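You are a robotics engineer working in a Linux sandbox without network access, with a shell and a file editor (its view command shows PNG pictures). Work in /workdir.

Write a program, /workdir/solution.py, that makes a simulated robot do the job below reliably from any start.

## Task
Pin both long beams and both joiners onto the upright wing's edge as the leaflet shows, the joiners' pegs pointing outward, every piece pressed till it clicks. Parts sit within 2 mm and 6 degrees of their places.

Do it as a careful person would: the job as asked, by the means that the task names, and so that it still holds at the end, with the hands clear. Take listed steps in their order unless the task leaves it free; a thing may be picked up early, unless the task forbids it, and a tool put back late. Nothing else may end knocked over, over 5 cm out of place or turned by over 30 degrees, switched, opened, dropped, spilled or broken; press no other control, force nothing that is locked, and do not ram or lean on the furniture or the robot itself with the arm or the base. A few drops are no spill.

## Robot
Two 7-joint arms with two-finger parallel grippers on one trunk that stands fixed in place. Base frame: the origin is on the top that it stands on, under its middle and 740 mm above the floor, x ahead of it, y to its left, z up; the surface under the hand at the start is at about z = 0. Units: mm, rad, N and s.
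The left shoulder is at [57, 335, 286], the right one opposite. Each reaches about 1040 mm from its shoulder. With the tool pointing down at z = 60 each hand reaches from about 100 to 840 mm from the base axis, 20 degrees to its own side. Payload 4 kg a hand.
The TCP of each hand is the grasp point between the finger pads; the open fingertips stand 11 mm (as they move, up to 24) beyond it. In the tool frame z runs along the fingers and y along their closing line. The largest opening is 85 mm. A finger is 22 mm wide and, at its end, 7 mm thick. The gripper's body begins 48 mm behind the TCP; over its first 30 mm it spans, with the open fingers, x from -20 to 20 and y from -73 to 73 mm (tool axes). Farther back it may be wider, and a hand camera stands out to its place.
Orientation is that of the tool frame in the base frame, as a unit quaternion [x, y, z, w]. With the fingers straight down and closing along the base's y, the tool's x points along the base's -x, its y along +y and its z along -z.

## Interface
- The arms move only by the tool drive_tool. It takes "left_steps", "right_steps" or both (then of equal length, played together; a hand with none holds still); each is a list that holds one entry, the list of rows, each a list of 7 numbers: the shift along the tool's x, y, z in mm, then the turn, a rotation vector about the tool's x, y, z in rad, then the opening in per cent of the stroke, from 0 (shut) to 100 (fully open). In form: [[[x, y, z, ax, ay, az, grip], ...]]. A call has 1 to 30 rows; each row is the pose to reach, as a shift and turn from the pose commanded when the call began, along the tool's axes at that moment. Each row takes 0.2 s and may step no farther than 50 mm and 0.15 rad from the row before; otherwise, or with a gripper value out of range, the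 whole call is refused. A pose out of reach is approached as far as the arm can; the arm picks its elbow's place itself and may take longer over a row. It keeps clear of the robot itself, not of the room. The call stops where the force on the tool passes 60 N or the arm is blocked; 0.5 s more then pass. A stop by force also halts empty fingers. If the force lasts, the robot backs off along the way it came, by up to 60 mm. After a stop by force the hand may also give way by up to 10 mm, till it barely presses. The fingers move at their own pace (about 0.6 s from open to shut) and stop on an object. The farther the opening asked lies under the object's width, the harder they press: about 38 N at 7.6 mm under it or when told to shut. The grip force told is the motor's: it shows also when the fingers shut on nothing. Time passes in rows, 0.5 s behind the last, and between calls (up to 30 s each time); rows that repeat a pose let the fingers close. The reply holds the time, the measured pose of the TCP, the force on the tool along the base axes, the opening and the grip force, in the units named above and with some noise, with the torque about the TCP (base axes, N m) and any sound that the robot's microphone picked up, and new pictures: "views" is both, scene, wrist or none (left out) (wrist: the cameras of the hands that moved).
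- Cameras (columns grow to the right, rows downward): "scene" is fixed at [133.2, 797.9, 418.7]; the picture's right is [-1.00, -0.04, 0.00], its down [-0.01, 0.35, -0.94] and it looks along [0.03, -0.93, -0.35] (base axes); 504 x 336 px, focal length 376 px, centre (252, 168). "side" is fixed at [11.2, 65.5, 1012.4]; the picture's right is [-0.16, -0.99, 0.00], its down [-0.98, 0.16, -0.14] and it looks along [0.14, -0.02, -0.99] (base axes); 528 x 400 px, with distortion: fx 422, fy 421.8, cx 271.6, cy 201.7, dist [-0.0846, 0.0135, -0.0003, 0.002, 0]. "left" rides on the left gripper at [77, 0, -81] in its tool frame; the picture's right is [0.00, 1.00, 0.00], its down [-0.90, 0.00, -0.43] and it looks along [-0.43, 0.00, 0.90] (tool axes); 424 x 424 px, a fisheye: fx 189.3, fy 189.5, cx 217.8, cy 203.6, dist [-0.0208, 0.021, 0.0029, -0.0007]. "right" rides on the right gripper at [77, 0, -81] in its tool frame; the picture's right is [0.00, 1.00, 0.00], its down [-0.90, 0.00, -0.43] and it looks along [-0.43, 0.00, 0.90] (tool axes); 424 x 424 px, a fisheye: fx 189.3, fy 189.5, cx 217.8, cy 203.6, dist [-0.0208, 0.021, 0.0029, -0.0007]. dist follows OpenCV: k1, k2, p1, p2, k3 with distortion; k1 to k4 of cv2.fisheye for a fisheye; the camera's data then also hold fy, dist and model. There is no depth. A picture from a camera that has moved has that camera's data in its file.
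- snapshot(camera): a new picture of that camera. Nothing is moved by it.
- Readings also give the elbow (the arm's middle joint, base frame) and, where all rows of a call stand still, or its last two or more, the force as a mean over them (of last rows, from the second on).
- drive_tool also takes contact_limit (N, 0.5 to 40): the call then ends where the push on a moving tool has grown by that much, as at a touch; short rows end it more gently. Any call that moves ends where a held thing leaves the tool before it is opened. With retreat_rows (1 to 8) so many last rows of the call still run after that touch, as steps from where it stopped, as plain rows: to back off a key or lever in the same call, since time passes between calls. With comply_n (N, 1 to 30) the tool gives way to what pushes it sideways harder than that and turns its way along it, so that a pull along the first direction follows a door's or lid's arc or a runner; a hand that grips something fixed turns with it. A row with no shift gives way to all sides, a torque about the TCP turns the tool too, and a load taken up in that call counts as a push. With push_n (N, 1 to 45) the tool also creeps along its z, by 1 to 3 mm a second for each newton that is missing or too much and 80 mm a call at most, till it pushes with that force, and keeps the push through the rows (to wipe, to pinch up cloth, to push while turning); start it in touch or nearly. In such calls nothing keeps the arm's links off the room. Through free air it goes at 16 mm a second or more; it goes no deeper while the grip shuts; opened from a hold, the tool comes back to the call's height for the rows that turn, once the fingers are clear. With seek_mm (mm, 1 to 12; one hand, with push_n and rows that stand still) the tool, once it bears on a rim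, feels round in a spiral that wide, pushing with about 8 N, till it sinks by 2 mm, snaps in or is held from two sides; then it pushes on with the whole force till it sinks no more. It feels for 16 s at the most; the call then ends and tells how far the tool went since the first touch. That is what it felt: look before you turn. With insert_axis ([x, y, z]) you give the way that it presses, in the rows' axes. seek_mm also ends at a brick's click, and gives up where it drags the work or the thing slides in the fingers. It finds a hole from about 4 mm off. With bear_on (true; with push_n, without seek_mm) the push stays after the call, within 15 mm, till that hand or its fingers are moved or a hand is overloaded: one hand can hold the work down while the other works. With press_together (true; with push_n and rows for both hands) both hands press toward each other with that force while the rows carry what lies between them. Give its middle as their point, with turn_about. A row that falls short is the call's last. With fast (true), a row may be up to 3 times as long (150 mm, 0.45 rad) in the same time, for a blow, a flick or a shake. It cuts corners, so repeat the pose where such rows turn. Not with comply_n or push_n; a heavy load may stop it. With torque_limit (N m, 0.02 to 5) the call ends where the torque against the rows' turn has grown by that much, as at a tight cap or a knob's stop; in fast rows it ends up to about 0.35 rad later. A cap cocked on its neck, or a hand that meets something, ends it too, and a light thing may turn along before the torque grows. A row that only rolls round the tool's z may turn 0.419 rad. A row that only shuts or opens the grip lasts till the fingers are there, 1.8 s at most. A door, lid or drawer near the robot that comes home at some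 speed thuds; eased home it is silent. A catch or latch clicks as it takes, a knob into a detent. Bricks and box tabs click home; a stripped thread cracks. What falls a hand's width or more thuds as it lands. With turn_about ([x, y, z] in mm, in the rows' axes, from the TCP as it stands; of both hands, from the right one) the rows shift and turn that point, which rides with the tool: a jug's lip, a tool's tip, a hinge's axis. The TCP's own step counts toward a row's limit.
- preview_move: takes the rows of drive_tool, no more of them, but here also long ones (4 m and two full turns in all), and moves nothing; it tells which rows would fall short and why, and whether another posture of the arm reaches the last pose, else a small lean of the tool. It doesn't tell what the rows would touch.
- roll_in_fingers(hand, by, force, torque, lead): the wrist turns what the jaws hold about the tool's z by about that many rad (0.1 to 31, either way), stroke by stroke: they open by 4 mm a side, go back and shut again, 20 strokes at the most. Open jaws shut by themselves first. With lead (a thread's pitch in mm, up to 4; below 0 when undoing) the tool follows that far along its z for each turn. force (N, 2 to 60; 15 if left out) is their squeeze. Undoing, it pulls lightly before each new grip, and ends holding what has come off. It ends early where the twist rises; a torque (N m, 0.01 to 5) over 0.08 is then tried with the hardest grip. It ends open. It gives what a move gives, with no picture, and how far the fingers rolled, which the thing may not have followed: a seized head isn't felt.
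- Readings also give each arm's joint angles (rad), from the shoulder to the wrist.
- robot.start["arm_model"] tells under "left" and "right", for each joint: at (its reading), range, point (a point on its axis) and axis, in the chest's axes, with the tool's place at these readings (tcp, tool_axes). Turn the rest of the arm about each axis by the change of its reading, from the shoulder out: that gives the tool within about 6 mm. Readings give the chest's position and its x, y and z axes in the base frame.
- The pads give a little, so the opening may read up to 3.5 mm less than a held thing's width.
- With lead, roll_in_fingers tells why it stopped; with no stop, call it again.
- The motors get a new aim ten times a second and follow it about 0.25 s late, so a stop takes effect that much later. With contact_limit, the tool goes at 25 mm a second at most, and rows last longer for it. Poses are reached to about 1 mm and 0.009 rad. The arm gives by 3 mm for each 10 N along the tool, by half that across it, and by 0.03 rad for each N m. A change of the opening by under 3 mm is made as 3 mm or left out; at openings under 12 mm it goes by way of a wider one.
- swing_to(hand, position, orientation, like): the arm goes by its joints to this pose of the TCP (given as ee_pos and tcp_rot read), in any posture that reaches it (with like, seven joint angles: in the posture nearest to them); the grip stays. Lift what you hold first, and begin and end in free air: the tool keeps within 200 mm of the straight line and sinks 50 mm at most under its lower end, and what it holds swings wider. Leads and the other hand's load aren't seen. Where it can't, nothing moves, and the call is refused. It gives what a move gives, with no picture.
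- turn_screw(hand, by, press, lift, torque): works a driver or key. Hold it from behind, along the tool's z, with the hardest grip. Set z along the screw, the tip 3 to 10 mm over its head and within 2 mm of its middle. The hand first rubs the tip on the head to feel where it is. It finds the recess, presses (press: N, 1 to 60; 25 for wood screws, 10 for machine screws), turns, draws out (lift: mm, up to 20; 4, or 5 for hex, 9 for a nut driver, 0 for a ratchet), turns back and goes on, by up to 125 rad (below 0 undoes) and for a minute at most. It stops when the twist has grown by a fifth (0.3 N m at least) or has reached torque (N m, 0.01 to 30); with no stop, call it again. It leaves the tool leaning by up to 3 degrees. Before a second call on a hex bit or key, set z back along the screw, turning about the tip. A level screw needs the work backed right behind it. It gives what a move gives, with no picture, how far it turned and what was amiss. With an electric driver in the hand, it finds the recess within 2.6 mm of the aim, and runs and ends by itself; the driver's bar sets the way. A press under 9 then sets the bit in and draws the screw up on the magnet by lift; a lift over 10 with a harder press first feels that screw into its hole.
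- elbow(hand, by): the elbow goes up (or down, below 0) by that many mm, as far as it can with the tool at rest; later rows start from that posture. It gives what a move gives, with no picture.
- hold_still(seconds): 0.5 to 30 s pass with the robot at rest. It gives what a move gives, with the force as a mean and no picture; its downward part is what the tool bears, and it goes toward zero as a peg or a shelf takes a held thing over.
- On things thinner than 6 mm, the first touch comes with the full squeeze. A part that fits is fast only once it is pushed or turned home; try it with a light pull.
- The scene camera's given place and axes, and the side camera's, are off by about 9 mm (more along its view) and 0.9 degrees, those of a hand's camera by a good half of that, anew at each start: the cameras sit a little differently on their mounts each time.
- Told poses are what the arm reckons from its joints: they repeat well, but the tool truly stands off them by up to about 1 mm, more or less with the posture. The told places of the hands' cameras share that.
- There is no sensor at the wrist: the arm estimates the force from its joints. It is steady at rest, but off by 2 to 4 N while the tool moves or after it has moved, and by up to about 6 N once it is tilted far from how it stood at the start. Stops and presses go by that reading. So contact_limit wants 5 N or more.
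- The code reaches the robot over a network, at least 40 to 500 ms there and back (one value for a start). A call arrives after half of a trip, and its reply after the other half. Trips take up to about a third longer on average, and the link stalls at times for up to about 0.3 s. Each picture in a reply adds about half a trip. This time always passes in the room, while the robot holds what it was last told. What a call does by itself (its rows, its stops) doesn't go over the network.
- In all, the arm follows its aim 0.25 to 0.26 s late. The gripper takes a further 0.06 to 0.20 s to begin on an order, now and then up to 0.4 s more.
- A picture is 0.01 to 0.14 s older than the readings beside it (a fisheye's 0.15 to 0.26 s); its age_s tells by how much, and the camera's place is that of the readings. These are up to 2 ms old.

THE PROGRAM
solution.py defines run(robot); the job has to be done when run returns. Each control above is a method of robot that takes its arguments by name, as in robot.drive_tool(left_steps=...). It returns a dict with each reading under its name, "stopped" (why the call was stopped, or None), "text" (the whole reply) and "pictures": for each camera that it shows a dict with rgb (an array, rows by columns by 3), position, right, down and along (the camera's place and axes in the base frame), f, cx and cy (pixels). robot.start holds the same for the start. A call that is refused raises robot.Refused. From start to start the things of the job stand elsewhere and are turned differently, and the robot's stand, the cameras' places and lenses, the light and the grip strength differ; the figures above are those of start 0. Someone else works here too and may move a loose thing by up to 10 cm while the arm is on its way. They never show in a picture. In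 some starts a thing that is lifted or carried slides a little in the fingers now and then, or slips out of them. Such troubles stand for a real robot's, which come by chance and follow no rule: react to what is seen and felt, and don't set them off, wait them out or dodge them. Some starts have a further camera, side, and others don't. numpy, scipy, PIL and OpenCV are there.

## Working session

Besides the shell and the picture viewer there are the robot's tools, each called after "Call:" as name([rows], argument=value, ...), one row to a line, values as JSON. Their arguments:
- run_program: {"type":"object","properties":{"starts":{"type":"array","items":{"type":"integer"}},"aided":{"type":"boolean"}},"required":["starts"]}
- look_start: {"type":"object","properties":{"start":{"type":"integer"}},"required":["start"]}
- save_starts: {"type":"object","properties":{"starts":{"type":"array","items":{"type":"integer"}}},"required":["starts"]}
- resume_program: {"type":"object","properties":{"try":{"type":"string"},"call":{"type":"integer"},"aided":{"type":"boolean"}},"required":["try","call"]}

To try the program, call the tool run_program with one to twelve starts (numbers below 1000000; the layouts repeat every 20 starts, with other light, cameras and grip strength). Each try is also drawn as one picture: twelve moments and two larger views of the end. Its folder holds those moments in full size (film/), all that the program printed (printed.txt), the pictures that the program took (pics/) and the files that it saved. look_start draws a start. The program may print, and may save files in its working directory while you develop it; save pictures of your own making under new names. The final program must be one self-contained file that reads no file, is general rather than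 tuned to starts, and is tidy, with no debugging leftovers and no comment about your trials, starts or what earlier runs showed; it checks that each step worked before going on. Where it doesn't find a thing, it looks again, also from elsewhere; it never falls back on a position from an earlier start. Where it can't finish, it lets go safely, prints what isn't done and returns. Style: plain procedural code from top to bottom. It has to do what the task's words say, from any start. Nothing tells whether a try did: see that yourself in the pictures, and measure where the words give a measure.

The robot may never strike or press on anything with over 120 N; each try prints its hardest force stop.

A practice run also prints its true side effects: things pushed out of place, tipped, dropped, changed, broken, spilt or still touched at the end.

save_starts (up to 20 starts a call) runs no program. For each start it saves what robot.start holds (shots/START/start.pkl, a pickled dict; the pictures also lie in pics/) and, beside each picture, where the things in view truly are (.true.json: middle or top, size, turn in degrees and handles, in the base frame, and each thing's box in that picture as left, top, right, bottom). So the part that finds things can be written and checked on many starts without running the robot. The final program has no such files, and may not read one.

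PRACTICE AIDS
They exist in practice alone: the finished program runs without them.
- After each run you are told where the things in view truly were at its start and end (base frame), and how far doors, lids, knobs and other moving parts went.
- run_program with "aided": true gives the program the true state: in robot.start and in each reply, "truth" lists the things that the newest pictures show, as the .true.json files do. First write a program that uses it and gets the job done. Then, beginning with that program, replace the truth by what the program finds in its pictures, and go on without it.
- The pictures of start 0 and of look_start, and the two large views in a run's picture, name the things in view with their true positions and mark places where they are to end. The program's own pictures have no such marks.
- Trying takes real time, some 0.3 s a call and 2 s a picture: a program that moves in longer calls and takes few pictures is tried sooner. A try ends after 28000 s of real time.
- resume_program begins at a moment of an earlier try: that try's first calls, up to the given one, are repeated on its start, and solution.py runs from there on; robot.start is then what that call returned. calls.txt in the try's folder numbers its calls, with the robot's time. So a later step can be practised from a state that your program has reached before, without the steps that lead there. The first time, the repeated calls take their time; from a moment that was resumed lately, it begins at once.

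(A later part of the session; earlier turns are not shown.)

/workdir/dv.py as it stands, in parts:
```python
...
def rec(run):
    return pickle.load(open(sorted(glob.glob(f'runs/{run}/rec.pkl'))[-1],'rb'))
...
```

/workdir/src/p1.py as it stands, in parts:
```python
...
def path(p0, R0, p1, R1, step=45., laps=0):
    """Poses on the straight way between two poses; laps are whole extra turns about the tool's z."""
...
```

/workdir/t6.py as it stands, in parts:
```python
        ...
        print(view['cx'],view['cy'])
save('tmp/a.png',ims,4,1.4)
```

```bash
cd /workdir && cat src/p6.py src/p7.py ex17.py src/dev.py lg.sh dv.py; ls
```

```text
# ---------------------------------------------------------------- passing a pin from hand to hand

def meeting_poses():
    """The right hand's pose, the left hand's axes, and its places at the right fingertips and before the right camera."""
    R = frame([-0.35, 0.707, -0.61], np.array([0.35, 0.707, 0.61]))
    Q = frame(-R[:, 0], -R[:, 1])
    for z in (75, 110, 150, 200, 280):
        for x, y in ((260, 220), (240, 260), (240, 180), (230, 300)):
            p = np.array([x, y, z]) - R @ [11, 0, 21.3]
            meet, show = p + R @ [11 + TIP, 0, 21.3], p + R @ (S['eye']['right'] + [TIP, 0, 75])
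            if all(is_free(hand_points(hand, 20), at, axes, 12) and posture(hand, at, axes) is not None
                   for hand, axes, at in (('right', R, p), ('left', Q, meet), ('left', Q, show))):
                return p, R, Q, meet, show
    raise Trouble('there is no room to pass a pin')


def bring_together(opening=None):
    """Brings the left hand before the right one's camera."""
    call('right')
    p, R, Q, meet, show = meeting_poses()
    if not (go('right', p, R) and swing('left', posture('left', show + 160 * UP, Q)) and travel('left', show, Q, opening)):
        raise Trouble('the hands cannot get together')
    return Q, meet, show


def pass_pin():
    """Gives the pin from the right hand to the left one, which feels its way up to the right fingers."""
    Q, meet, show = bring_together(14)
    S['pics'].append(look('right'))
    if holds('right'):
        travel('left', meet - 25 * Q[:, 2], Q)
        travel('left', meet - 14 * Q[:, 2], Q)
        wait(0.5)
        touched = not move('left', meet + 8 * Q[:, 2], Q, step=2, rest=0, contact_limit=5)
        dbg('meet', touched, ((pose('left')[0] - meet) @ Q).round(1))
        shift('left', -0.6 * Q[:, 2])
        set_fingers('left', 0)
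        dbg('both', width('left'), width('right'))
        set_fingers('right' if 4 < width('left') < 7 else 'left', 14)
        move('left', meet - 25 * Q[:, 2], Q, step=8)
        travel('left', show, Q)


def finger_end(a, b):
    beyond = np.hypot(np.maximum(a + 5, 0), np.maximum(np.abs(b) - 6, 0)) - 5
    return beyond < 0, (a > -14) & (np.abs(beyond) < 2.6) & (np.abs(b) > 4.5)


def pin_end(a, b):
    return (a < 0) & (np.abs(b) < RADIUS), (a > -8) & (a < 4) & (np.abs(b) < 6)


def pin_in_hand(kind):
    """Sees with the right camera how the left hand holds the pin: its tip and axis in the tool's axes, or None if that is of no use."""
    views = []
    for aside in (-6, 12):
        shift('left', aside * S['aim']['left'][1][:, 0])
        view = look('right')
        p, R = pose('left')
        views.append(seen_from(view, p, R[:, [2, 0, 1]] * [1, -1, -1]))
    S['pics'] += views
    finger, _, fit = match(views, coolness, finger_end, (14, 14), np.array([TIP, 0, 6]), (3, 6), [0.], 0.1)
    tip, yaw, score = match(views, coolness, pin_end, (8, 6), finger * [1, 1, 0] + [LENGTH[kind] - 7, 0, 0], 10, about(0, 30, 3), 0.2)
    tip, yaw, score = match(views, coolness, pin_end, (8, 6), tip, 1, about(yaw, 3, 0.5), 0.1)
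    dbg('in hand', (finger - [TIP, 0, 0]).round(1)[:2], round(fit, 2), (tip - finger).round(1)[:2], yaw, round(score, 2), width('left'))
    out, aside = (tip - finger)[:2]
    if holds('left') and score > 0.7 and out > 8.3 and abs(yaw) < 15:
        return np.array([-aside, 0, TIP + out]), np.array([-heading(yaw)[1], 0, heading(yaw)[0]])
    return None


# ---------------------------------------------------------------- beams and joiners

DEPTH = 6.5                 # the fingertips reach this far down the sides of a beam or joiner
TRAY_TOP = 20.              # the height of their tops as they lie in their tray


def match_part(kind, views, near, reach, yaws, res):
    if kind == 'beam':
        return match(views, darkness, beam_top, (72, 4), near, reach, yaws, res)
    middle, yaw, score = match(views, redness, joiner_top, (15, 6), near - 2 * UP, reach, yaws, res)
    return middle + 2 * UP, yaw, score


def take_part(hand, kind, middle, yaw, along):
    """Measures the beam or joiner lying there and takes it, `along` mm from its middle. Tells whether the hand has it."""
    view = look_at(hand, middle, (0, 0, 115), side=yaw, opening=16)
    if view is None:
        return False
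    middle, yaw, score = match_part(kind, [view], middle, 20, about(yaw, 16, 1), 0.5)
    middle, yaw, score = match_part(kind, [view], middle, 1, about(yaw, 2, 0.2), 0.1)
    dbg(kind, middle.round(1), round(yaw, 1), round(score, 2), [t for t in truth(kind, 0) if np.linalg.norm(t[1] - middle) < 12])
    R = facing(yaw)
    p = middle + along * heading(yaw) + (TIP - DEPTH) * UP
    if score < 0.6 or not (go(hand, p + 25 * UP, R, 16) and travel(hand, p + 10 * UP, R)):
        return False
    wait(0.5)
    if not lower(hand, 10, 3):
        wait(0.5)
        set_fingers(hand, 0)
    move(hand, p + 30 * UP, R, step=8)
    retake_aim(hand)
    dbg('width', width(hand))
    return width(hand) > 5


def fetch_part(hand, kind, along):
    """Looks for a beam or joiner until the hand has one."""
    call(hand)
    wing = S['place']['wing']
    middle = wing[0] + 260 * heading(wing[1])
    for view in overviews(hand, [middle + offset for offset in ([20, 0, 0], [20, 50, 0], [70, 0, 0])], 16):
        yaws = about(-90, 90, 1.5) if kind == 'beam' else about(-90, 180, 10)
        place, yaw, score = match_part(kind, [view], view['p'] * [1, 1, 0] + TRAY_TOP * UP, 130, yaws, 1.)
        dbg('rough', place.round(1), yaw, round(score, 2))
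        if score > 0.5 and take_part(hand, kind, place, yaw, along):
            ends = (-60 - along, 60 - along) if kind == 'beam' else (-4, 12)
            S['load'][hand] = np.array([(x, 0, TIP + 2) for x in np.linspace(*ends, 13)])
            return
    raise Trouble('no %s is to be found' % kind)


# ---------------------------------------------------------------- the work on the wing's edge

def hole(k, level=0):
    """The mouth of hole k on the wing's edge, or of the same hole so many beams higher."""
    middle, yaw = S['place']['wing']
    return middle + (k - 8.5) * PITCH * heading(yaw) + level * PITCH * UP


def measure_edge(hand, asides=(0,)):
    """Measures where the edge stands now, by the holes of the wing or of the topmost beam. Gives the last view."""
    level, yaw = len(S['beams']), S['place']['wing'][1]
    k = S['beams'][-1] if level else 8.5
    pattern = beam_top if level else hole_row([k for k in WING_HOLES if k not in S['pins']], 8.5, range(7))
    views = [look_at(hand, hole(k + more, level), (0, aside, 146), side=yaw) for more in (5, -5) for aside in asides]
    if None not in views:
        middle, yaw, score = match(views, darkness, pattern, (73, 4), hole(k, level), 5, about(yaw, 2, 0.5), 0.25)
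        middle, yaw, score = match(views, darkness, pattern, (73, 4), middle, 0.5, about(yaw, 0.5, 0.1), 0.1)
        dbg('edge', (middle - hole(k, level)).round(1), (middle - (k - 8.5) * PITCH * heading(yaw)).round(1), round(yaw, 1), round(score, 2))
        if score > 0.4:
            S['place']['wing'] = middle - (k - 8.5) * PITCH * heading(yaw) - level * PITCH * UP, yaw
            return views[-1]
    raise Trouble('the edge of the wing is not where it was')


SEARCH = [(0, 0), (0.9, 0), (-0.9, 0), (0, 0.8), (0, -0.8), (1.8, 0), (-1.8, 0), (0.9, 0.8), (-0.9, -0.8), (0.9, -0.8), (-0.9, 0.8)]


def push(hand, most):
    """Pushes down in small steps until something clicks or the force reaches `most`."""
    clicks = S['clicks']
    for _ in range(30):
        if S['clicks'] > clicks or force(hand)[2] > most:
            break
        shift(hand, -0.8 * UP)


def put_on(hand, p, R, free, most):
    """Brings what the hand holds home to the pose p, the last `free` mm in its hole or on its pins.

    Tells whether it went in or on; the clicks are counted apart."""
    clicks, rim = S['clicks'], p[2] + PITCH - 0.3
    rel = lambda: ((S['aim'][hand][0] - p).round(1)[2], (pose(hand)[0] - p).round(1), force(hand), width(hand))
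    for offset in SEARCH:
        above = p + R[:, :2] @ offset + (free + 4) * UP
        if not ((offset != (0, 0) or go(hand, above + 12 * UP, R)) and travel(hand, above, R) and holds(hand)):
            return False
        wait(1.)
        touched = lower(hand, free + 4)
        dbg('down', offset, touched, *rel())
        height = pose(hand)[0][2]
        if height < rim - 1.3:
            push(hand, most)
            dbg('pushed', *rel())
            if S['clicks'] > clicks or pose(hand)[0][2] < p[2] + 3:
                return True
        rim = max(rim, min(height, p[2] + PITCH + 2))
        move(hand, above, R)
    return False


def let_go(hand):
    here = pose(hand)[0]
    move(hand, np.r_[S['aim'][hand][0][:2], here[2] - 0.5])
    set_fingers(hand, width(hand) + 8)
    move(hand, here + 30 * UP, step=8)
    retake_aim(hand)


def slid(view, shade, ends):
    """How far a thing between the fingers, with these outermost points in the tool's axes, shows from where it should."""
    p, R = view['tool']
    view = seen_from(dict(view, opening=999), p, R * [1, -1, -1])
    near, far = on_level(view, project(view, np.array(ends) * [1, -1, -1]), -TIP)
    pattern = lambda a, b: (np.abs(a) < (far - near)[0] / 2, (np.abs(a) < (far - near)[0] / 2 + 5) & (np.abs(b) < 1.3))
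    middle, _, score = match([view], shade, pattern, (20, 2), (near + far) / 2, (10, 0.4), [0.], 0.2)
    dbg('slid', (middle - (near + far) / 2).round(1), round(score, 2))
    S['pics'].append(view)
    return 0


def set_pin(kind, k):
    clicks = S['clicks']
    for attempt in range(8):
        if holds('left'):
            bring_together()
        else:
            fetch_pin(kind)
            pass_pin()
        pin = pin_in_hand(kind) if holds('left') else None
        if pin is None:
            for hand in HANDS:
                if holds(hand):
                    call(hand)
                    lay_down(hand, 35 * (hand == 'left'))
            continue
        tip, axis = pin
        S['load']['left'] = tip[None]
        call('left')
        view = measure_edge('left')
        if holds('left') and slid(view, coolness, [tip - LENGTH[kind] * axis - [RADIUS, 0, 0], tip + [RADIUS, 0, 0]]) < 2:
            R = facing(S['place']['wing'][1]) @ frame(axis, np.array([1., 0, 0])).T
            if put_on('left', hole(k, len(S['beams']) - 1) - R @ tip, R, 8, 18):
                break
    else:
        raise Trouble('the pin does not go in')
    let_go('left')
    if S['clicks'] == clicks: raise Trouble('no click')
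    S['pins'].append(k)


def set_beam(first, grip):
    hand, clicks = 'left', S['clicks']
    fetch_part(hand, 'beam', (grip - first - 7) * PITCH)
    view = measure_edge(hand, asides=(-15, 15))
    p, R = view['tool']
    view = seen_from(view, p, R * [1, -1, -1])
    S['pics'].append(view)
    for dz in (-4, 4, 0):
        middle, yaw, score = match_part('beam', [view], np.array([(first + 7 - grip) * PITCH, 0, DEPTH - TIP + dz]), (7, 1), [0.], 0.15)
        dbg('in hand', middle.round(1), round(yaw, 1), round(score, 2), [(R.T @ (t[1] - p)).round(1) for t in truth('beam', 125)])
    R = facing(S['place']['wing'][1])
    p = hole(first + 7, len(S['beams']) + 1) - R @ (middle * [1, 0, -1])
    if not put_on(hand, p, R, 16 if first == 0 else 8, 30): raise Trouble('not on')
    let_go(hand)
    if S['clicks'] == clicks: raise Trouble('no click')
    S['beams'].append(first + 7)


def set_joiner(k, level, turned):
    hand, clicks = 'left', S['clicks']
    fetch_part(hand, 'joiner', 0)
    slid(measure_edge(hand), redness, [(-3.7, 0, TIP - DEPTH), (12, 0, TIP)])
    dbg('in hand', [(pose(hand)[1].T @ (t[1] - pose(hand)[0])).round(1) for t in truth('joiner', 125)])
    if not put_on(hand, hole(k, level + 1) + (TIP - DEPTH) * UP, facing(S['place']['wing'][1] + turned), 16 - 8 * level, 24): raise Trouble('not on')
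    let_go(hand)
    if S['clicks'] == clicks: raise Trouble('no click')


def run(robot):
    begin(robot); S['pics'] = []
    for k in HANDS: move(k, pose(k)[0] * [1, 1, 0] + [0, 0, 400])
    swing('right', PARK); swing('left', READY + [0, 0, 0, 0, 0, 0, 1.5])
    find_wing(calibrate('left'))
    call('right'); calibrate('right')
    try:
        for step in ((set_pin, 'long', 0), (set_pin, 'long', 17), (set_pin, 'short', 6), (set_pin, 'short', 11), (set_beam, 0, 4),
                     (set_joiner, 17, 0, 0), (set_pin, 'short', 3), (set_pin, 'short', 14), (set_beam, 3, 10), (set_joiner, 0, 1, 180)):
            ck('===== %s %s' % (step[0].__name__, step[1:]))
            step[0](*step[1:])
        print('done')
    except Trouble as e:
        print('trouble', e)
    finally:
        import pickle; pickle.dump((S['pics'], S.get('collars')), open('V.pkl', 'wb'))


import pickle as _pk, builtins as _bi, traceback as _tb
def dbg(*a):
    with open('log.txt', 'a') as f: _bi.print(*a, file=f)
def print(*a):
    dbg('##', *a); _bi.print(*a)
class _Proxy:
    def __init__(s, r): s._r = r; s.start = r.start; s.Refused = r.Refused; s.rec = []; s.n = 0
    def __getattr__(s, name):
        def call(**kw):
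            try: rep = getattr(s._r, name)(**kw)
            except s._r.Refused as e:
                s.rec.append((name, kw, str(e))); dbg(len(s.rec), name, 'REFUSED', str(e)[:200]); raise
            s.rec.append((name, kw, rep))
            if name == 'snapshot': dbg(len(s.rec), 'snap', kw['camera']); return rep
            if name == 'preview_move': return rep
            h = kw.get('hand') or ('left' if 'left_steps' in kw else 'right')
            tx = [l for l in rep['text'].split('\n') if not l.startswith(('left_', 'right_', 'chest', 'time', 'left joints', 'right joints'))]
            rows = kw.get(h + '_steps', [[]])[0]
            opt = {k: v for k, v in kw.items() if k in ('push_n', 'seek_mm', 'contact_limit', 'comply_n')}
            dbg(len(s.rec), name[:2] + h[0].upper(), '%.0f' % rep['time'], len(rows), rep[h + '_ee_pos'], 'F', rep[h + '_wrist_force'], 'w', rep[h + '_gripper_width'],
                'q', np.round(rep[h + '_joint angles'], 1).tolist() if len(rows) > 6 or name != 'drive_tool' else '', opt or '', '|'.join(t[:140] for t in tx))
            return rep
        return call
_run = run
def run(robot):
    p = _Proxy(robot)
    try: _run(p)
    except Exception:
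        dbg(_tb.format_exc()); raise
    finally: _pk.dump((dict(robot.start), p.rec), open('rec.pkl', 'wb'))
def ck(name):
    r = S['robot']; n = len(r.rec) + S.get('n0', 0)
    _pk.dump(({k: v for k, v in S.items() if k not in ('robot', 'pics', 'collars', 'views')}, n), open('ck_%d.pkl' % n, 'wb'))
    dbg('CK', name, n)
def restore(robot, run, n):
    d, n = _pk.load(open('/workdir/runs/%s/ck_%d.pkl' % (run, n), 'rb'))
    S.clear(); S.update(d); S.update(robot=robot, n0=n, pics=[])
def truth(name='', above=60):
    return [(t['name'], t['centre'], t['yaw'], t['tilt']) for t in S.get('truth', []) if name in t['name'] and t['centre'][2] > above and 'leaflet' not in t['name']]
#!/bin/bash
# notes of a run, each with the number of the call before it
awk '/^[0-9]+ (dr|sw|ho|el|snap)/{n=$1; if ($0 ~ /short by|REFUSED|stopped by|blocked|heard|left the/) {l=$0; sub(/ F \[.*\] w/," w",l); sub(/q \[[^]]*\]/,"",l); print substr(l,1,170)}; next}{print n": "$0}' runs/$1/log.txt | sed "s/np.float64//g; s/  */ /g; s/\.0\b//g; s/'long pin', /L/g; s/'short pin', /S/g; s/'long beam', /B/g; s/'joiner', /J/g; s/, /,/g"
import pickle,glob,time,sys
import numpy as np, cv2
from vis import save
np.set_printoptions(suppress=True,precision=2,linewidth=200)
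def rec(run):
    return pickle.load(open(sorted(glob.glob(f'runs/{run}/rec.pkl'))[-1],'rb'))
def snaps(run,h=None):
    return [r[2]['pictures'][r[1]['camera']] for r in rec(run)[1] if r[0]=='snapshot' and h in (None,r[1]['camera'])]
def src(*n): return ''.join(open(f'src/p{k}.py').read() for k in n)
def data(i): return pickle.load(open(sorted(glob.glob(f'runs/*_start{i}/D.pkl'))[-1],'rb'))
def tr(D,name): return [t for k,t in D['truth'].items() if k!='pin' and k[0]==name]
dv.py
ex1.py
ex10.py
ex11.py
ex12.py
ex13.py
ex14.py
ex15.py
ex16.py
ex17.py
ex2.py
ex3.py
ex4.py
ex5.py
ex6.py
ex7.py
ex8.py
ex9.py
exl.py
kin.py
lg.sh
lib0.py
lib1.py
mkck.py
pics
runs
shots
solution.py
src
start0
t1.py
t2.py
t3.py
t4.py
t5.py
t6.py
tmp
vis.py
```

Call:
run_program(starts=[0,1,3,4], aided=true)

```text
start 0: the program ran to its end; ended at 1615 s after 1083 calls; force stops 0; side effects: none; picture: runs/030_start0/film.png
truly, at the start (base frame, mm): long pin middle [204.0, 258.0, 8.0], turned -167.0 degrees; long pin middle [282.0, 265.0, 3.0], turned 53.0 degrees; short pin middle [167.0, 239.0, 8.0], turned 142.0 degrees; short pin middle [208.0, 314.0, 3.0], turned -134.0 degrees; long beam middle [227.0, -260.0, 16.0], turned -90.0 degrees; long beam middle [267.0, -260.0, 16.0], turned -90.0 degrees; joiner middle [190.0, -226.0, 16.0], turned -90.0 degrees; joiner middle [190.0, -296.0, 16.0], turned -90.0 degrees; wing leaflet middle [485.0, -117.0, 133.0], turned -104.0 degrees; upright wing middle [200.0, -10.0, 58.0], turned -90.0 degrees; slotted holder middle [200.0, -10.0, 19.0], turned -90.0 degrees; pin tray middle [210.0, 221.0, 10.0], turned -81.0 degrees; beam tray middle [230.0, -260.0, 7.0], turned -90.0 degrees
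truly, at the end (base frame, mm): long pin middle [315.0, 73.0, 3.0], turned 13.0 degrees; long pin middle [359.0, 221.0, 3.0], turned 40.0 degrees; short pin middle [167.0, 236.0, 8.0], turned 143.0 degrees; short pin middle [208.0, 314.0, 3.0], turned -132.0 degrees; long beam middle [227.0, -260.0, 16.0], turned -90.0 degrees; long beam middle [267.0, -260.0, 16.0], turned -90.0 degrees; joiner middle [190.0, -226.0, 16.0], turned -90.0 degrees; joiner middle [190.0, -296.0, 16.0], turned -90.0 degrees
trouble no long pin is to be found

start 1: the program ran to its end; ended at 876 s after 561 calls; force stops 0; side effects: none; picture: runs/030_start1/film.png
truly, at the start (base frame, mm): long pin middle [210.0, 135.0, 3.0], turned -106.0 degrees; long pin middle [266.0, 277.0, 8.0], turned 49.0 degrees; short pin middle [141.0, 212.0, 3.0], turned -73.0 degrees; long beam middle [226.0, -271.0, 16.0], turned -97.0 degrees; long beam middle [266.0, -275.0, 16.0], turned -97.0 degrees; joiner middle [193.0, -233.0, 16.0], turned -96.0 degrees; joiner middle [186.0, -303.0, 16.0], turned -96.0 degrees; wing leaflet middle [490.0, 32.0, 133.0], turned -73.0 degrees; beam tray middle [229.0, -271.0, 7.0], turned -96.0 degrees; upright wing middle [200.0, -10.0, 58.0], turned -90.0 degrees; pin tray middle [220.0, 230.0, 10.0], turned -90.0 degrees; slotted holder middle [200.0, -10.0, 19.0], turned -90.0 degrees
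truly, at the end (base frame, mm): long pin middle [313.0, -69.0, 6.0], turned -161.0 degrees; long pin middle [314.0, -65.0, 3.0], turned 91.0 degrees; short pin middle [229.0, 168.0, 8.0], turned 137.0 degrees; short pin middle [141.0, 212.0, 3.0], turned -73.0 degrees; long beam middle [226.0, -271.0, 16.0], turned -97.0 degrees; long beam middle [266.0, -275.0, 16.0], turned -97.0 degrees; joiner middle [193.0, -233.0, 16.0], turned -96.0 degrees; joiner middle [186.0, -303.0, 16.0], turned -96.0 degrees
trouble no long pin is to be found

start 3: the program ran to its end; ended at 1833 s after 1217 calls; force stops 0; side effects: none; picture: runs/030_start3/film.png
truly, at the start (base frame, mm): long pin middle [248.0, 108.0, 8.0], turned -67.0 degrees; long pin middle [223.0, 205.0, 8.0], turned -21.0 degrees; short pin middle [206.0, 228.0, 3.0], turned 143.0 degrees; short pin middle [273.0, 121.0, 8.0], turned -18.0 degrees; short pin middle [223.0, 108.0, 8.0], turned 68.0 degrees; short pin middle [317.0, 149.0, 8.0], turned -92.0 degrees; long beam middle [275.0, -307.0, 16.0], turned -93.0 degrees; long beam middle [315.0, -309.0, 16.0], turned -93.0 degrees; joiner middle [240.0, -271.0, 16.0], turned -93.0 degrees; joiner middle [237.0, -341.0, 16.0], turned -93.0 degrees; wing leaflet middle [534.0, 0.0, 133.0], turned -73.0 degrees; upright wing middle [250.0, -60.0, 58.0], turned -90.0 degrees; pin tray middle [270.0, 180.0, 10.0], turned -90.0 degrees; beam tray middle [279.0, -307.0, 7.0], turned -93.0 degrees; slotted holder middle [250.0, -60.0, 19.0], turned -90.0 degrees
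truly, at the end (base frame, mm): long pin middle [121.0, 150.0, 3.0], turned 106.0 degrees; long pin middle [120.0, 205.0, 3.0], turned 150.0 degrees; short pin middle [222.0, 109.0, 8.0], turned -63.0 degrees; long beam middle [275.0, -307.0, 16.0], turned -93.0 degrees; long beam middle [315.0, -309.0, 16.0], turned -93.0 degrees; joiner middle [240.0, -271.0, 16.0], turned -93.0 degrees; joiner middle [237.0, -341.0, 16.0], turned -93.0 degrees
trouble no long pin is to be found

start 4: the program ran to its end; ended at 1142 s after 803 calls; force stops 15, the hardest at 68 N; side effects: none; picture: runs/030_start4/film.png
truly, at the start (base frame, mm): long pin middle [310.0, 265.0, 8.0], turned 7.0 degrees; long pin middle [225.0, 359.0, 8.0], turned -50.0 degrees; long beam middle [276.0, -160.0, 16.0], turned -90.0 degrees; long beam middle [316.0, -160.0, 16.0], turned -90.0 degrees; joiner middle [240.0, -126.0, 16.0], turned -90.0 degrees; joiner middle [240.0, -196.0, 16.0], turned -90.0 degrees; wing leaflet middle [561.0, 43.0, 133.0], turned -79.0 degrees; upright wing middle [250.0, 90.0, 58.0], turned -90.0 degrees; slotted holder middle [250.0, 90.0, 19.0], turned -90.0 degrees; beam tray middle [280.0, -160.0, 7.0], turned -90.0 degrees; pin tray middle [262.0, 326.0, 10.0], turned -93.0 degrees
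truly, at the end (base frame, mm): long pin middle [122.0, 206.0, 3.0], turned 6.0 degrees; long pin middle [141.0, 146.0, 3.0], turned -86.0 degrees; short pin middle [267.0, 339.0, 8.0], turned 15.0 degrees; short pin middle [239.0, 254.0, 8.0], turned 179.0 degrees; long beam middle [276.0, -160.0, 16.0], turned -90.0 degrees; long beam middle [316.0, -160.0, 16.0], turned -90.0 degrees; joiner middle [240.0, -126.0, 16.0], turned -90.0 degrees; joiner middle [240.0, -196.0, 16.0], turned -90.0 degrees; pin tray middle [263.0, 325.0, 10.0], turned -93.0 degrees
trouble no long pin is to be found
```

```bash
cd /workdir && for s in 0 1 3 4; do echo "== $s"; ./lg.sh 030_start$s | head -42 | cut -c1-190; done
```

```text
== 0
38: wing [199.68019037 -5.50060922 102. ] -89.75 0.8042771
67: CK ===== set_pin ('long',0) 67
70: tray (array([210.35996177,221.37293749,19. ]),(-81.4)) 0.82261866
79: pin long [204.4 257.9 6.1] [-0.27 0.96 -0.11] 0.98 [([204,258,8],-167,93)]
79: grip risk 0.04 side -74 pitch 0 open 12 [205.3 255. 29.7]
84: touch True [0. 0.8 4.4]
85: width 12.3
88: tray (array([210.85996177,219.57293749,19. ]),(-80.7)) 0.80158544
90 drR 152 7 [210.8,327.9,259.5] w 12.3 right hand out of reach,approached as far as the arm can: row 4 (row 4: joint 7 at its end (1 is at the shoulder); short by 4
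91 drR 153 4 [212,329.1,259.2] w 12.3 q right hand out of reach,approached as far as the arm can: row 1 (row 1: joint 7 at its end (1 is at the shoulder); short by
92 drR 154 4 [212.3,330.3,260.1] w 12.3 q right hand out of reach,approached as far as the arm can: row 1 (row 1: joint 7 at its end (1 is at the shoulder); short by
103: pin long [204. 256.2 6.3] [-0.27 0.96 0. ] 0.98 [([203,256,8],-167,93)]
103: grip risk 0.06 side -74 pitch 0 open 12 [204.8 253.3 29.7]
109: touch True [0.7 0.8 4.1]
110: width 12.3
113: tray (array([210.65996177,218.57293749,19. ]),(-80.5)) 0.79928434
115 drR 199 7 [211.3,328.1,259.9] w 12.3 right hand out of reach,approached as far as the arm can: row 5 (row 5: joint 7 at its end (1 is at the shoulder); short by 
116 drR 200 4 [211.9,328.9,259.7] w 12.3 q right hand out of reach,approached as far as the arm can: row 1 (row 1: joint 7 at its end (1 is at the shoulder); short b
117 drR 201 4 [211.7,329.1,260.1] w 12.3 q right hand out of reach,approached as far as the arm can: row 1 (row 1: joint 7 at its end (1 is at the shoulder); short b
128: pin long [203.7 254.8 6.9] [-0.27 0.96 0.01] 0.98 [([203,255,8],-166,93)]
128: grip risk 0.09 side -80 pitch 0 open 13 [204.2 251.8 29.7]
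135: touch True [0.2 0.7 6.6]
136: width 12.3
139: tray (array([211.15996177,219.07293749,19. ]),(-80.5)) 0.8167138
150: pin long [203.8 255.4 6.4] [-0.27 0.96 -0.05] 0.98 [([203,255,8],-166,93)]
150: grip risk 0.11 side -164 pitch 0 open 30 [204.8 255.7 29.7]
155: touch False [-0.3 0.6 -1.6]
158: width 23.5
173: pin long [343.9 235.8 1.1] [-0.25 0.97 -0.08] 0.99 [([343,236,3],-167,93)]
173: grip risk 0.01 side 104 pitch 0 open 12 [343.9 235.8 24.7]
178: touch True [-0.1 -0.1 -0.5]
181: width 5.9
196: pin long [360.5 219.5 1. ] [-0.25 0.97 0.05] 0.98 [([360,220,3],-166,93)]
196: grip risk 0.01 side 105 pitch 0 open 12 [360.5 219.5 24.7]
201: touch True [ 0.2 0.1 -0.6]
204: width 6.4
219: pin long [361.7 221.1 1.4] [-0.27 0.96 -0.09] 0.98 [([361,221,3],-167,93)]
219: grip risk 0.01 side 106 pitch 0 open 12 [361.7 221.1 24.7]
224: touch True [ 0.8 0.1 -0.6]
227: width 6.4
242: pin long [360. 220.4 1.4] [-0.28 0.95 -0.12] 0.98 [([359,220,3],-167,93)]
242: grip risk 0.01 side 106 pitch 0 open 12 [360. 220.4 24.7]
== 1
39: wing [198.81980963 -5.25060922 102. ] -90 0.78727084
68: CK ===== set_pin ('long',0) 68
71: tray (array([219.43627375,229.42280555,19. ]),(-90)) 0.8820564
80: pin long [265.6 277.1 7.4] [-0.63 0.77 -0.08] 0.97 [([266,277,8],49,93)]
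80: grip risk 0.52 side 0 pitch 0 open 28 [263.6 277.1 29.7]
85: touch True [ 0.3 0.2 -1.1]
88: width 5.9
103: pin long [313.2 -64.8 2. ] [ 1. -0. 0.06] 0.92 [([313,-65,3],94,93)]
103: grip risk 0.01 side -0 pitch 0 open 12 [313.2 -64.8 24.7]
108: touch True [ 0.3 -0.9 -0.6]
111: width 6.5
126: pin long [315.5 -64.6 0.9] [1. 0. 0.03] 0.91 [([316,-65,3],105,93)]
126: grip risk 0.01 side 0 pitch 0 open 12 [315.5 -64.6 24.7]
131: touch True [ 0.5 0.1 -0.3]
134: width 6.5
149: pin long [315.5 -67.1 1.4] [ 1. -0.03 0.07] 0.92 [([316,-67,3],99,93)]
149: grip risk 0.01 side -2 pitch 0 open 12 [315.5 -67.1 24.7]
154: touch True [-0.1 0. -0.3]
157: width 6.5
172: pin long [315.1 -64.7 1.7] [ 0.99 -0.04 0.14] 0.93 [([316,-65,3],99,93)]
172: grip risk 0.01 side -2 pitch 0 open 12 [315.1 -64.7 24.7]
177: touch True [-0.3 0.3 -0.5]
180: width 6.5
195: pin long [314.5 -64.7 0.9] [ 1. -0.04 0.05] 0.93 [([315,-65,3],99,93)]
195: grip risk 0.01 side -2 pitch 0 open 12 [314.5 -64.7 24.7]
200: touch True [-0.1 -0.4 -0.4]
203: width 6.5
218: pin long [314.7 -64.2 1.8] [ 0.99 -0.03 0.14] 0.93 [([315,-65,3],99,93)]
218: grip risk 0.01 side -2 pitch 0 open 12 [312.7 -64.1 24.7]
223: touch True [ 0.4 -0.2 -0.3]
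226: width 6.5
241: pin long [317.2 -64.4 1.6] [ 1. -0.03 0.07] 0.93 [([318,-65,3],99,93)]
241: grip risk 0.01 side -2 pitch 0 open 12 [316.2 -64.4 24.7]
246: touch True [ 0.4 -0.1 -0.3]
249: width 6.5
267: pin long [209.6 135.2 2.1] [-0.91 0.26 -0.32] 0.83 [([210,135,3],-106,93)]
267: grip risk 0.64 side 90 pitch -20 open 30 [209.6 137.1 27. ]
274: touch True [ 0.1 -0.2 -1.2]
277: width 5.9
279 drR 446 8 [314,-57.3,110.4] w 0 stopped in row 8 (right hand): the held thing left the tool; the commanded pose is now the measured one
294: pin long [317.1 -65. 1.8] [ 1. -0.04 0.08] 0.93 [([317,-65,3],99,93)]
294: grip risk 0.01 side -2 pitch 0 open 12 [317.1 -65. 24.7]
== 3
38: wing [249.81980963 -55.25060922 102. ] -89.75 0.7933392
67: CK ===== set_pin ('long',0) 67
70: tray (array([269.69471319,179.47150004,19. ]),(-90.2)) 0.87315625
79: pin long [222.9 204. 7. ] [ 0.37 0.93 -0.05] 0.98 [([223,205,8],-21,93)]
79: grip risk 0.25 side -2 pitch 0 open 30 [226.9 203.9 29.7]
84: touch True [ 0.3 0.2 -1.2]
87: width 22.9
102: pin long [133.8 223.3 3.4] [ 0.51 0.82 -0.26] 0.97 [([134,224,3],-31,93)]
102: grip risk 0.01 side 58 pitch 0 open 12 [133.8 223.3 24.7]
107: touch True [ 0.2 -0.1 -0.5]
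110: width 6.5
125: pin long [135.1 219.6 1.2] [0.52 0.85 0.05] 0.97 [([135,220,3],-31,93)]
125: grip risk 0.01 side 58 pitch 0 open 12 [135.1 219.6 24.7]
130: touch True [-0.7 -0.2 -0.6]
133: width 6.5
148: pin long [120.8 205.2 2. ] [0.53 0.85 0.06] 0.98 [([121,206,3],-31,93)]
148: grip risk 0.01 side 58 pitch 0 open 12 [120.8 205.2 24.7]
153: touch True [ 0. -0.1 -0.7]
156: width 6.5
171: pin long [120. 205.2 1.2] [ 0.54 0.83 -0.16] 0.97 [([120,206,3],-32,93)]
171: grip risk 0.01 side 57 pitch 0 open 12 [120. 205.2 24.7]
176: touch True [-0.5 -0.4 -0.5]
179: width 6.5
194: pin long [120.4 205.2 2.3] [0.54 0.84 0.06] 0.98 [([120,206,3],-32,93)]
194: grip risk 0.01 side 57 pitch 0 open 12 [119.3 203.5 24.7]
199: touch True [-0.5 0. -0.4]
202: width 6.5
217: pin long [121. 207. 2.2] [ 0.54 0.83 -0.16] 0.98 [([121,207,3],-32,93)]
217: grip risk 0.01 side 57 pitch 0 open 12 [121. 207. 24.7]
222: touch True [-0.6 -0.2 -0.2]
225: width 6.5
240: pin long [122.8 203.2 3.1] [0.49 0.87 0.04] 0.97 [([123,204,3],-30,93)]
240: grip risk 0.01 side 61 pitch 0 open 12 [122.8 203.2 24.7]
245: touch True [ 0.2 -0.4 -0.3]
248: width 6.5
267: pin long [119.3 205.3 1.4] [0.5 0.87 0.04] 0.98 [([119,206,3],-30,93)]
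267: grip risk 0.01 side 60 pitch 0 open 12 [118.3 203.6 24.7]
272: touch True [ 0.3 -0.1 -0.4]
275: width 6
290: pin long [121.2 146.8 1.5] [ 0.5 0.87 -0.05] 0.98 [([121,147,3],-33,93)]
290: grip risk 0.01 side 60 pitch 0 open 12 [121.2 146.8 24.7]
295: touch True [ 0.2 0.3 -0.6]
== 4
38: wing [249.68019037 94.74939078 102. ] -90 0.8099779
67: CK ===== set_pin ('long',0) 67
70: tray (array([262.14740234,325.55958122,19. ]),(-92.8)) 0.87765586
80: pin long [310.8 264.9 9.2] [-0.09 0.99 -0.13] 0.98 [([310,265,8],7,93)]
80: grip risk 0.32 side 177 pitch 0 open 30 [303.9 266.8 29.7]
85: touch True [-0.2 -0.1 -1.3]
88: width 24
105: pin long [126. 206.1 2.4] [-0.07 0.99 -0.12] 0.98 [([126,206,3],7,93)]
105: grip risk 0.01 side -86 pitch 0 open 12 [126. 206.1 24.7]
110: touch True [ 0.1 -0.2 -0.4]
113: width 5.9
128: pin long [120.6 206.3 3.1] [-0.08 1. -0.05] 0.98 [([121,206,3],7,93)]
128: grip risk 0.01 side -86 pitch 0 open 12 [120.5 207.3 24.7]
133: touch True [ 0.3 0.1 -0.3]
136: width 5.9
151: pin long [120.5 203.5 3. ] [-0.07 1. -0.06] 0.98 [([121,203,3],7,93)]
151: grip risk 0.01 side -86 pitch 0 open 12 [120.5 203.5 24.7]
156: touch True [-0.1 0.5 -0.2]
159: width 5.9
174: pin long [120.4 204.9 2.8] [-0.07 1. -0.05] 0.98 [([121,205,3],7,93)]
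174: grip risk 0.01 side -86 pitch 0 open 12 [120.4 204.9 24.7]
179: touch True [-0.2 0.1 -0.3]
182: width 5.9
197: pin long [120.9 205.1 3.6] [-0.06 1. -0.05] 0.97 [([121,205,3],7,93)]
197: grip risk 0.01 side -86 pitch 0 open 12 [120.9 205.1 24.7]
202: touch True [-0.2 0.7 -0.3]
205: width 6.4
220: pin long [120.1 205.7 2.8] [-0.06 1. -0.05] 0.98 [([120,205,3],7,93)]
220: grip risk 0.01 side -86 pitch 0 open 12 [120.1 205.7 24.7]
225: touch True [-0.2 0.4 -0.3]
228: width 6.4
243: pin long [119.2 206.1 3.3] [-0.04 1. -0.05] 0.97 [([119,206,3],14,93)]
243: grip risk 0.01 side -88 pitch 0 open 12 [119.2 206.1 24.7]
248: touch True [ 0.5 -0.4 -0.6]
251: width 6.4
270: pin long [225.1 358.1 7.3] [ 0.78 0.63 -0.05] 0.98 [([225,359,8],-51,93)]
270: grip risk 1.72 side 177 pitch 0 open 26 [223.1 358.2 29.7]
273: tray (array([262.34740234,324.35958122,19. ]),(-93.1)) 0.90583754
282: pin long [225.2 358.1 7.9] [ 0.78 0.62 -0.06] 0.96 [([225,359,8],-51,93)]
282: grip risk 1.50 side 177 pitch 0 open 26 [223.2 358.2 29.7]
285: tray (array([262.54740234,324.15958122,19. ]),(-93.1)) 0.8987837
294: pin long [225.3 358.2 7.9] [ 0.78 0.63 -0.05] 0.98 [([225,359,8],-51,93)]
```

```bash
cd /workdir && cat vis.py && cat > tmp/v.py <<'E'
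import sys; sys.path.insert(0,'.')
from dv import *
run=sys.argv[1]; ns=[int(a) for a in sys.argv[2:]]
r=rec(run)[1]
ims=[]
for n in ns:
    while r[n-1][0]!='snapshot': n-=1
    im=r[n-1][2]['pictures'][r[n-1][1]['camera']]['rgb']
    im=cv2.resize(im,None,fx=1.5,fy=1.5,interpolation=cv2.INTER_CUBIC); cv2.putText(im,str(n),(5,20),0,0.7,(255,255,0),2); ims.append(im)
while len(ims)%2 and len(ims)>1: ims.append(ims[0]*0)
im=np.vstack([np.hstack(ims[i:i+2]) for i in range(0,len(ims),2)])
cv2.imwrite('tmp/a.png',im[...,::-1])
E
python tmp/v.py 030_start0 70 76; sed -n 85,100p runs/030_start0/log.txt | cut -c1-220
```

```text
import numpy as np, cv2, pickle, glob
def project(pic, P):
    P = np.asarray(P, float)
    d = P - pic['position']
    x, y, z = d @ pic['right'], d @ pic['down'], d @ pic['along']
    fy = pic.get('fy', pic['f'])
    if pic.get('model') == 'fisheye':
        r = np.hypot(x, y) + 1e-9; t = np.arctan2(r, z); k = pic['dist']; t2 = t * t
        s = t * (1 + t2 * (k[0] + t2 * (k[1] + t2 * (k[2] + t2 * k[3])))) / r
        return np.stack([pic['cx'] + pic['f'] * x * s, pic['cy'] + fy * y * s], -1)
    x, y = x / z, y / z
    if 'dist' in pic:
        k1, k2, p1, p2, k3 = pic['dist']; r2 = x * x + y * y; s = 1 + r2 * (k1 + r2 * (k2 + r2 * k3))
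        x, y = x * s + 2 * p1 * x * y + p2 * (r2 + 2 * x * x), y * s + p1 * (r2 + 2 * y * y) + 2 * p2 * x * y
    return np.stack([pic['cx'] + pic['f'] * x, pic['cy'] + fy * y], -1)
def rect(pic, o, u, v, ur, vr, res):
    a = np.arange(ur[0], ur[1], res); b = np.arange(vr[0], vr[1], res)
    P = np.asarray(o, float) + a[None, :, None] * np.asarray(u, float) + b[:, None, None] * np.asarray(v, float)
    q = project(pic, P).astype(np.float32)
    return cv2.remap(pic['rgb'], q[..., 0], q[..., 1], cv2.INTER_CUBIC)
def load(run, pat='*'):
    return [pickle.load(open(f, 'rb')) for f in sorted(glob.glob(f'runs/{run}*/p{pat}.pkl'))]
def save(name, ims, cols=3, sc=1):
    if isinstance(ims, np.ndarray): ims = [ims]; cols = 1
    ims = [i if i.ndim == 3 else np.dstack([i] * 3) for i in ims]
    ims = [cv2.resize(np.clip(i, 0, 255).astype(np.uint8), None, fx=sc, fy=sc, interpolation=cv2.INTER_CUBIC) for i in ims]
    h = max(i.shape[0] for i in ims); w = max(i.shape[1] for i in ims)
    cols = min(cols, len(ims))
    while len(ims) % cols: ims.append(np.zeros((h, w, 3), np.uint8))
    ims = [cv2.copyMakeBorder(i, 0, h - i.shape[0], 0, w - i.shape[1], 0) for i in ims]
    cv2.imwrite(name, np.vstack([np.hstack(ims[k:k + cols]) for k in range(0, len(ims), cols)])[:, :, ::-1])
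import json
def survey(i, pat='*'):
    return load('00[678]_start%d/../00[678]_start%d' % (i, i), pat) if False else [pickle.load(open(f, 'rb')) for f in sorted(glob.glob(f'runs/00[678]_start{i}/p{pat}.pkl'))]
def things(i):
    T = {}
    for p in survey(i):
        for t in p['state']['truth']: T[(t['name'], tuple(t['centre']))] = t
    return list(T.values())
def thing(i, name): return [t for t in things(i) if t['name'] == name]
80 drR 138 21 [205.2, 254.7, 58.0] F [-2.5, -0.4, -0.2] w 12.3 q [1.5, 0.9, 0.3, 1.2, -0.3, 1.0, -2.4]  
81 drR 139 2 [205.1, 254.9, 45.5] F [-2.8, 0.0, 0.4] w 12.3 q   
82 hoR 140 0 [205.1, 254.9, 45.7] F [-2.7, 0.0, 0.4] w 12.3 q [1.5, 1.0, 0.3, 1.2, -0.3, 1.0, -2.4]  
83 drR 142 3 [205.3, 255.3, 35.2] F [-2.0, -1.4, 4.3] w 12.1 q  {'contact_limit': 6} 
84 drR 143 6 [205.3, 255.8, 34.1] F [-1.0, 0.3, 1.2] w 12.1 q  {'contact_limit': 6} stopped in row 4 (right hand): the force on the tool changed by as much as was asked; the commanded pose now lies on the row's line, as 
touch True [0.  0.8 4.4]
85 drR 145 5 [205.1, 253.6, 61.6] F [-1.5, 0.7, 1.0] w 12.3 q   
width 12.3
86 drR 146 3 [189.7, 289.6, 90.1] F [-1.2, 1.2, -0.2] w 12.3 q   
87 hoR 147 0 [189.8, 289.6, 90.6] F [-1.2, 1.3, -0.1] w 12.3 q [1.5, 1.0, 0.4, 1.0, -0.3, 1.2, -2.5]  
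88 snap right
tray (array([210.85996177, 219.57293749,  19.        ]), np.float64(-80.7)) 0.80158544
89 drR 151 5 [190.4, 290.4, 261.0] F [-1.8, 0.4, -0.1] w 12.3 q   
90 drR 152 7 [210.8, 327.9, 259.5] F [-0.8, 0.4, 1.5] w 12.3 q [1.4, 1.1, 0.6, 0.2, -0.6, 1.9, -3.1]  right hand out of reach, approached as far as the arm can: row 4 (row 4: joint 7 at its end (1 is at the shoulder); sh
91 drR 153 4 [212.0, 329.1, 259.2] F [-1.4, -0.3, 0.0] w 12.3 q   right hand out of reach, approached as far as the arm can: row 1 (row 1: joint 7 at its end (1 is at the shoulder); short by 8.0 mm and 0.08
92 drR 154 4 [212.3, 330.3, 260.1] F [-2.7, 1.3, 0.5] w 12.3 q   right hand out of reach, approached as far as the arm can: row 1 (row 1: joint 7 at its end (1 is at the shoulder); short by 8.0 mm and 0.08
```

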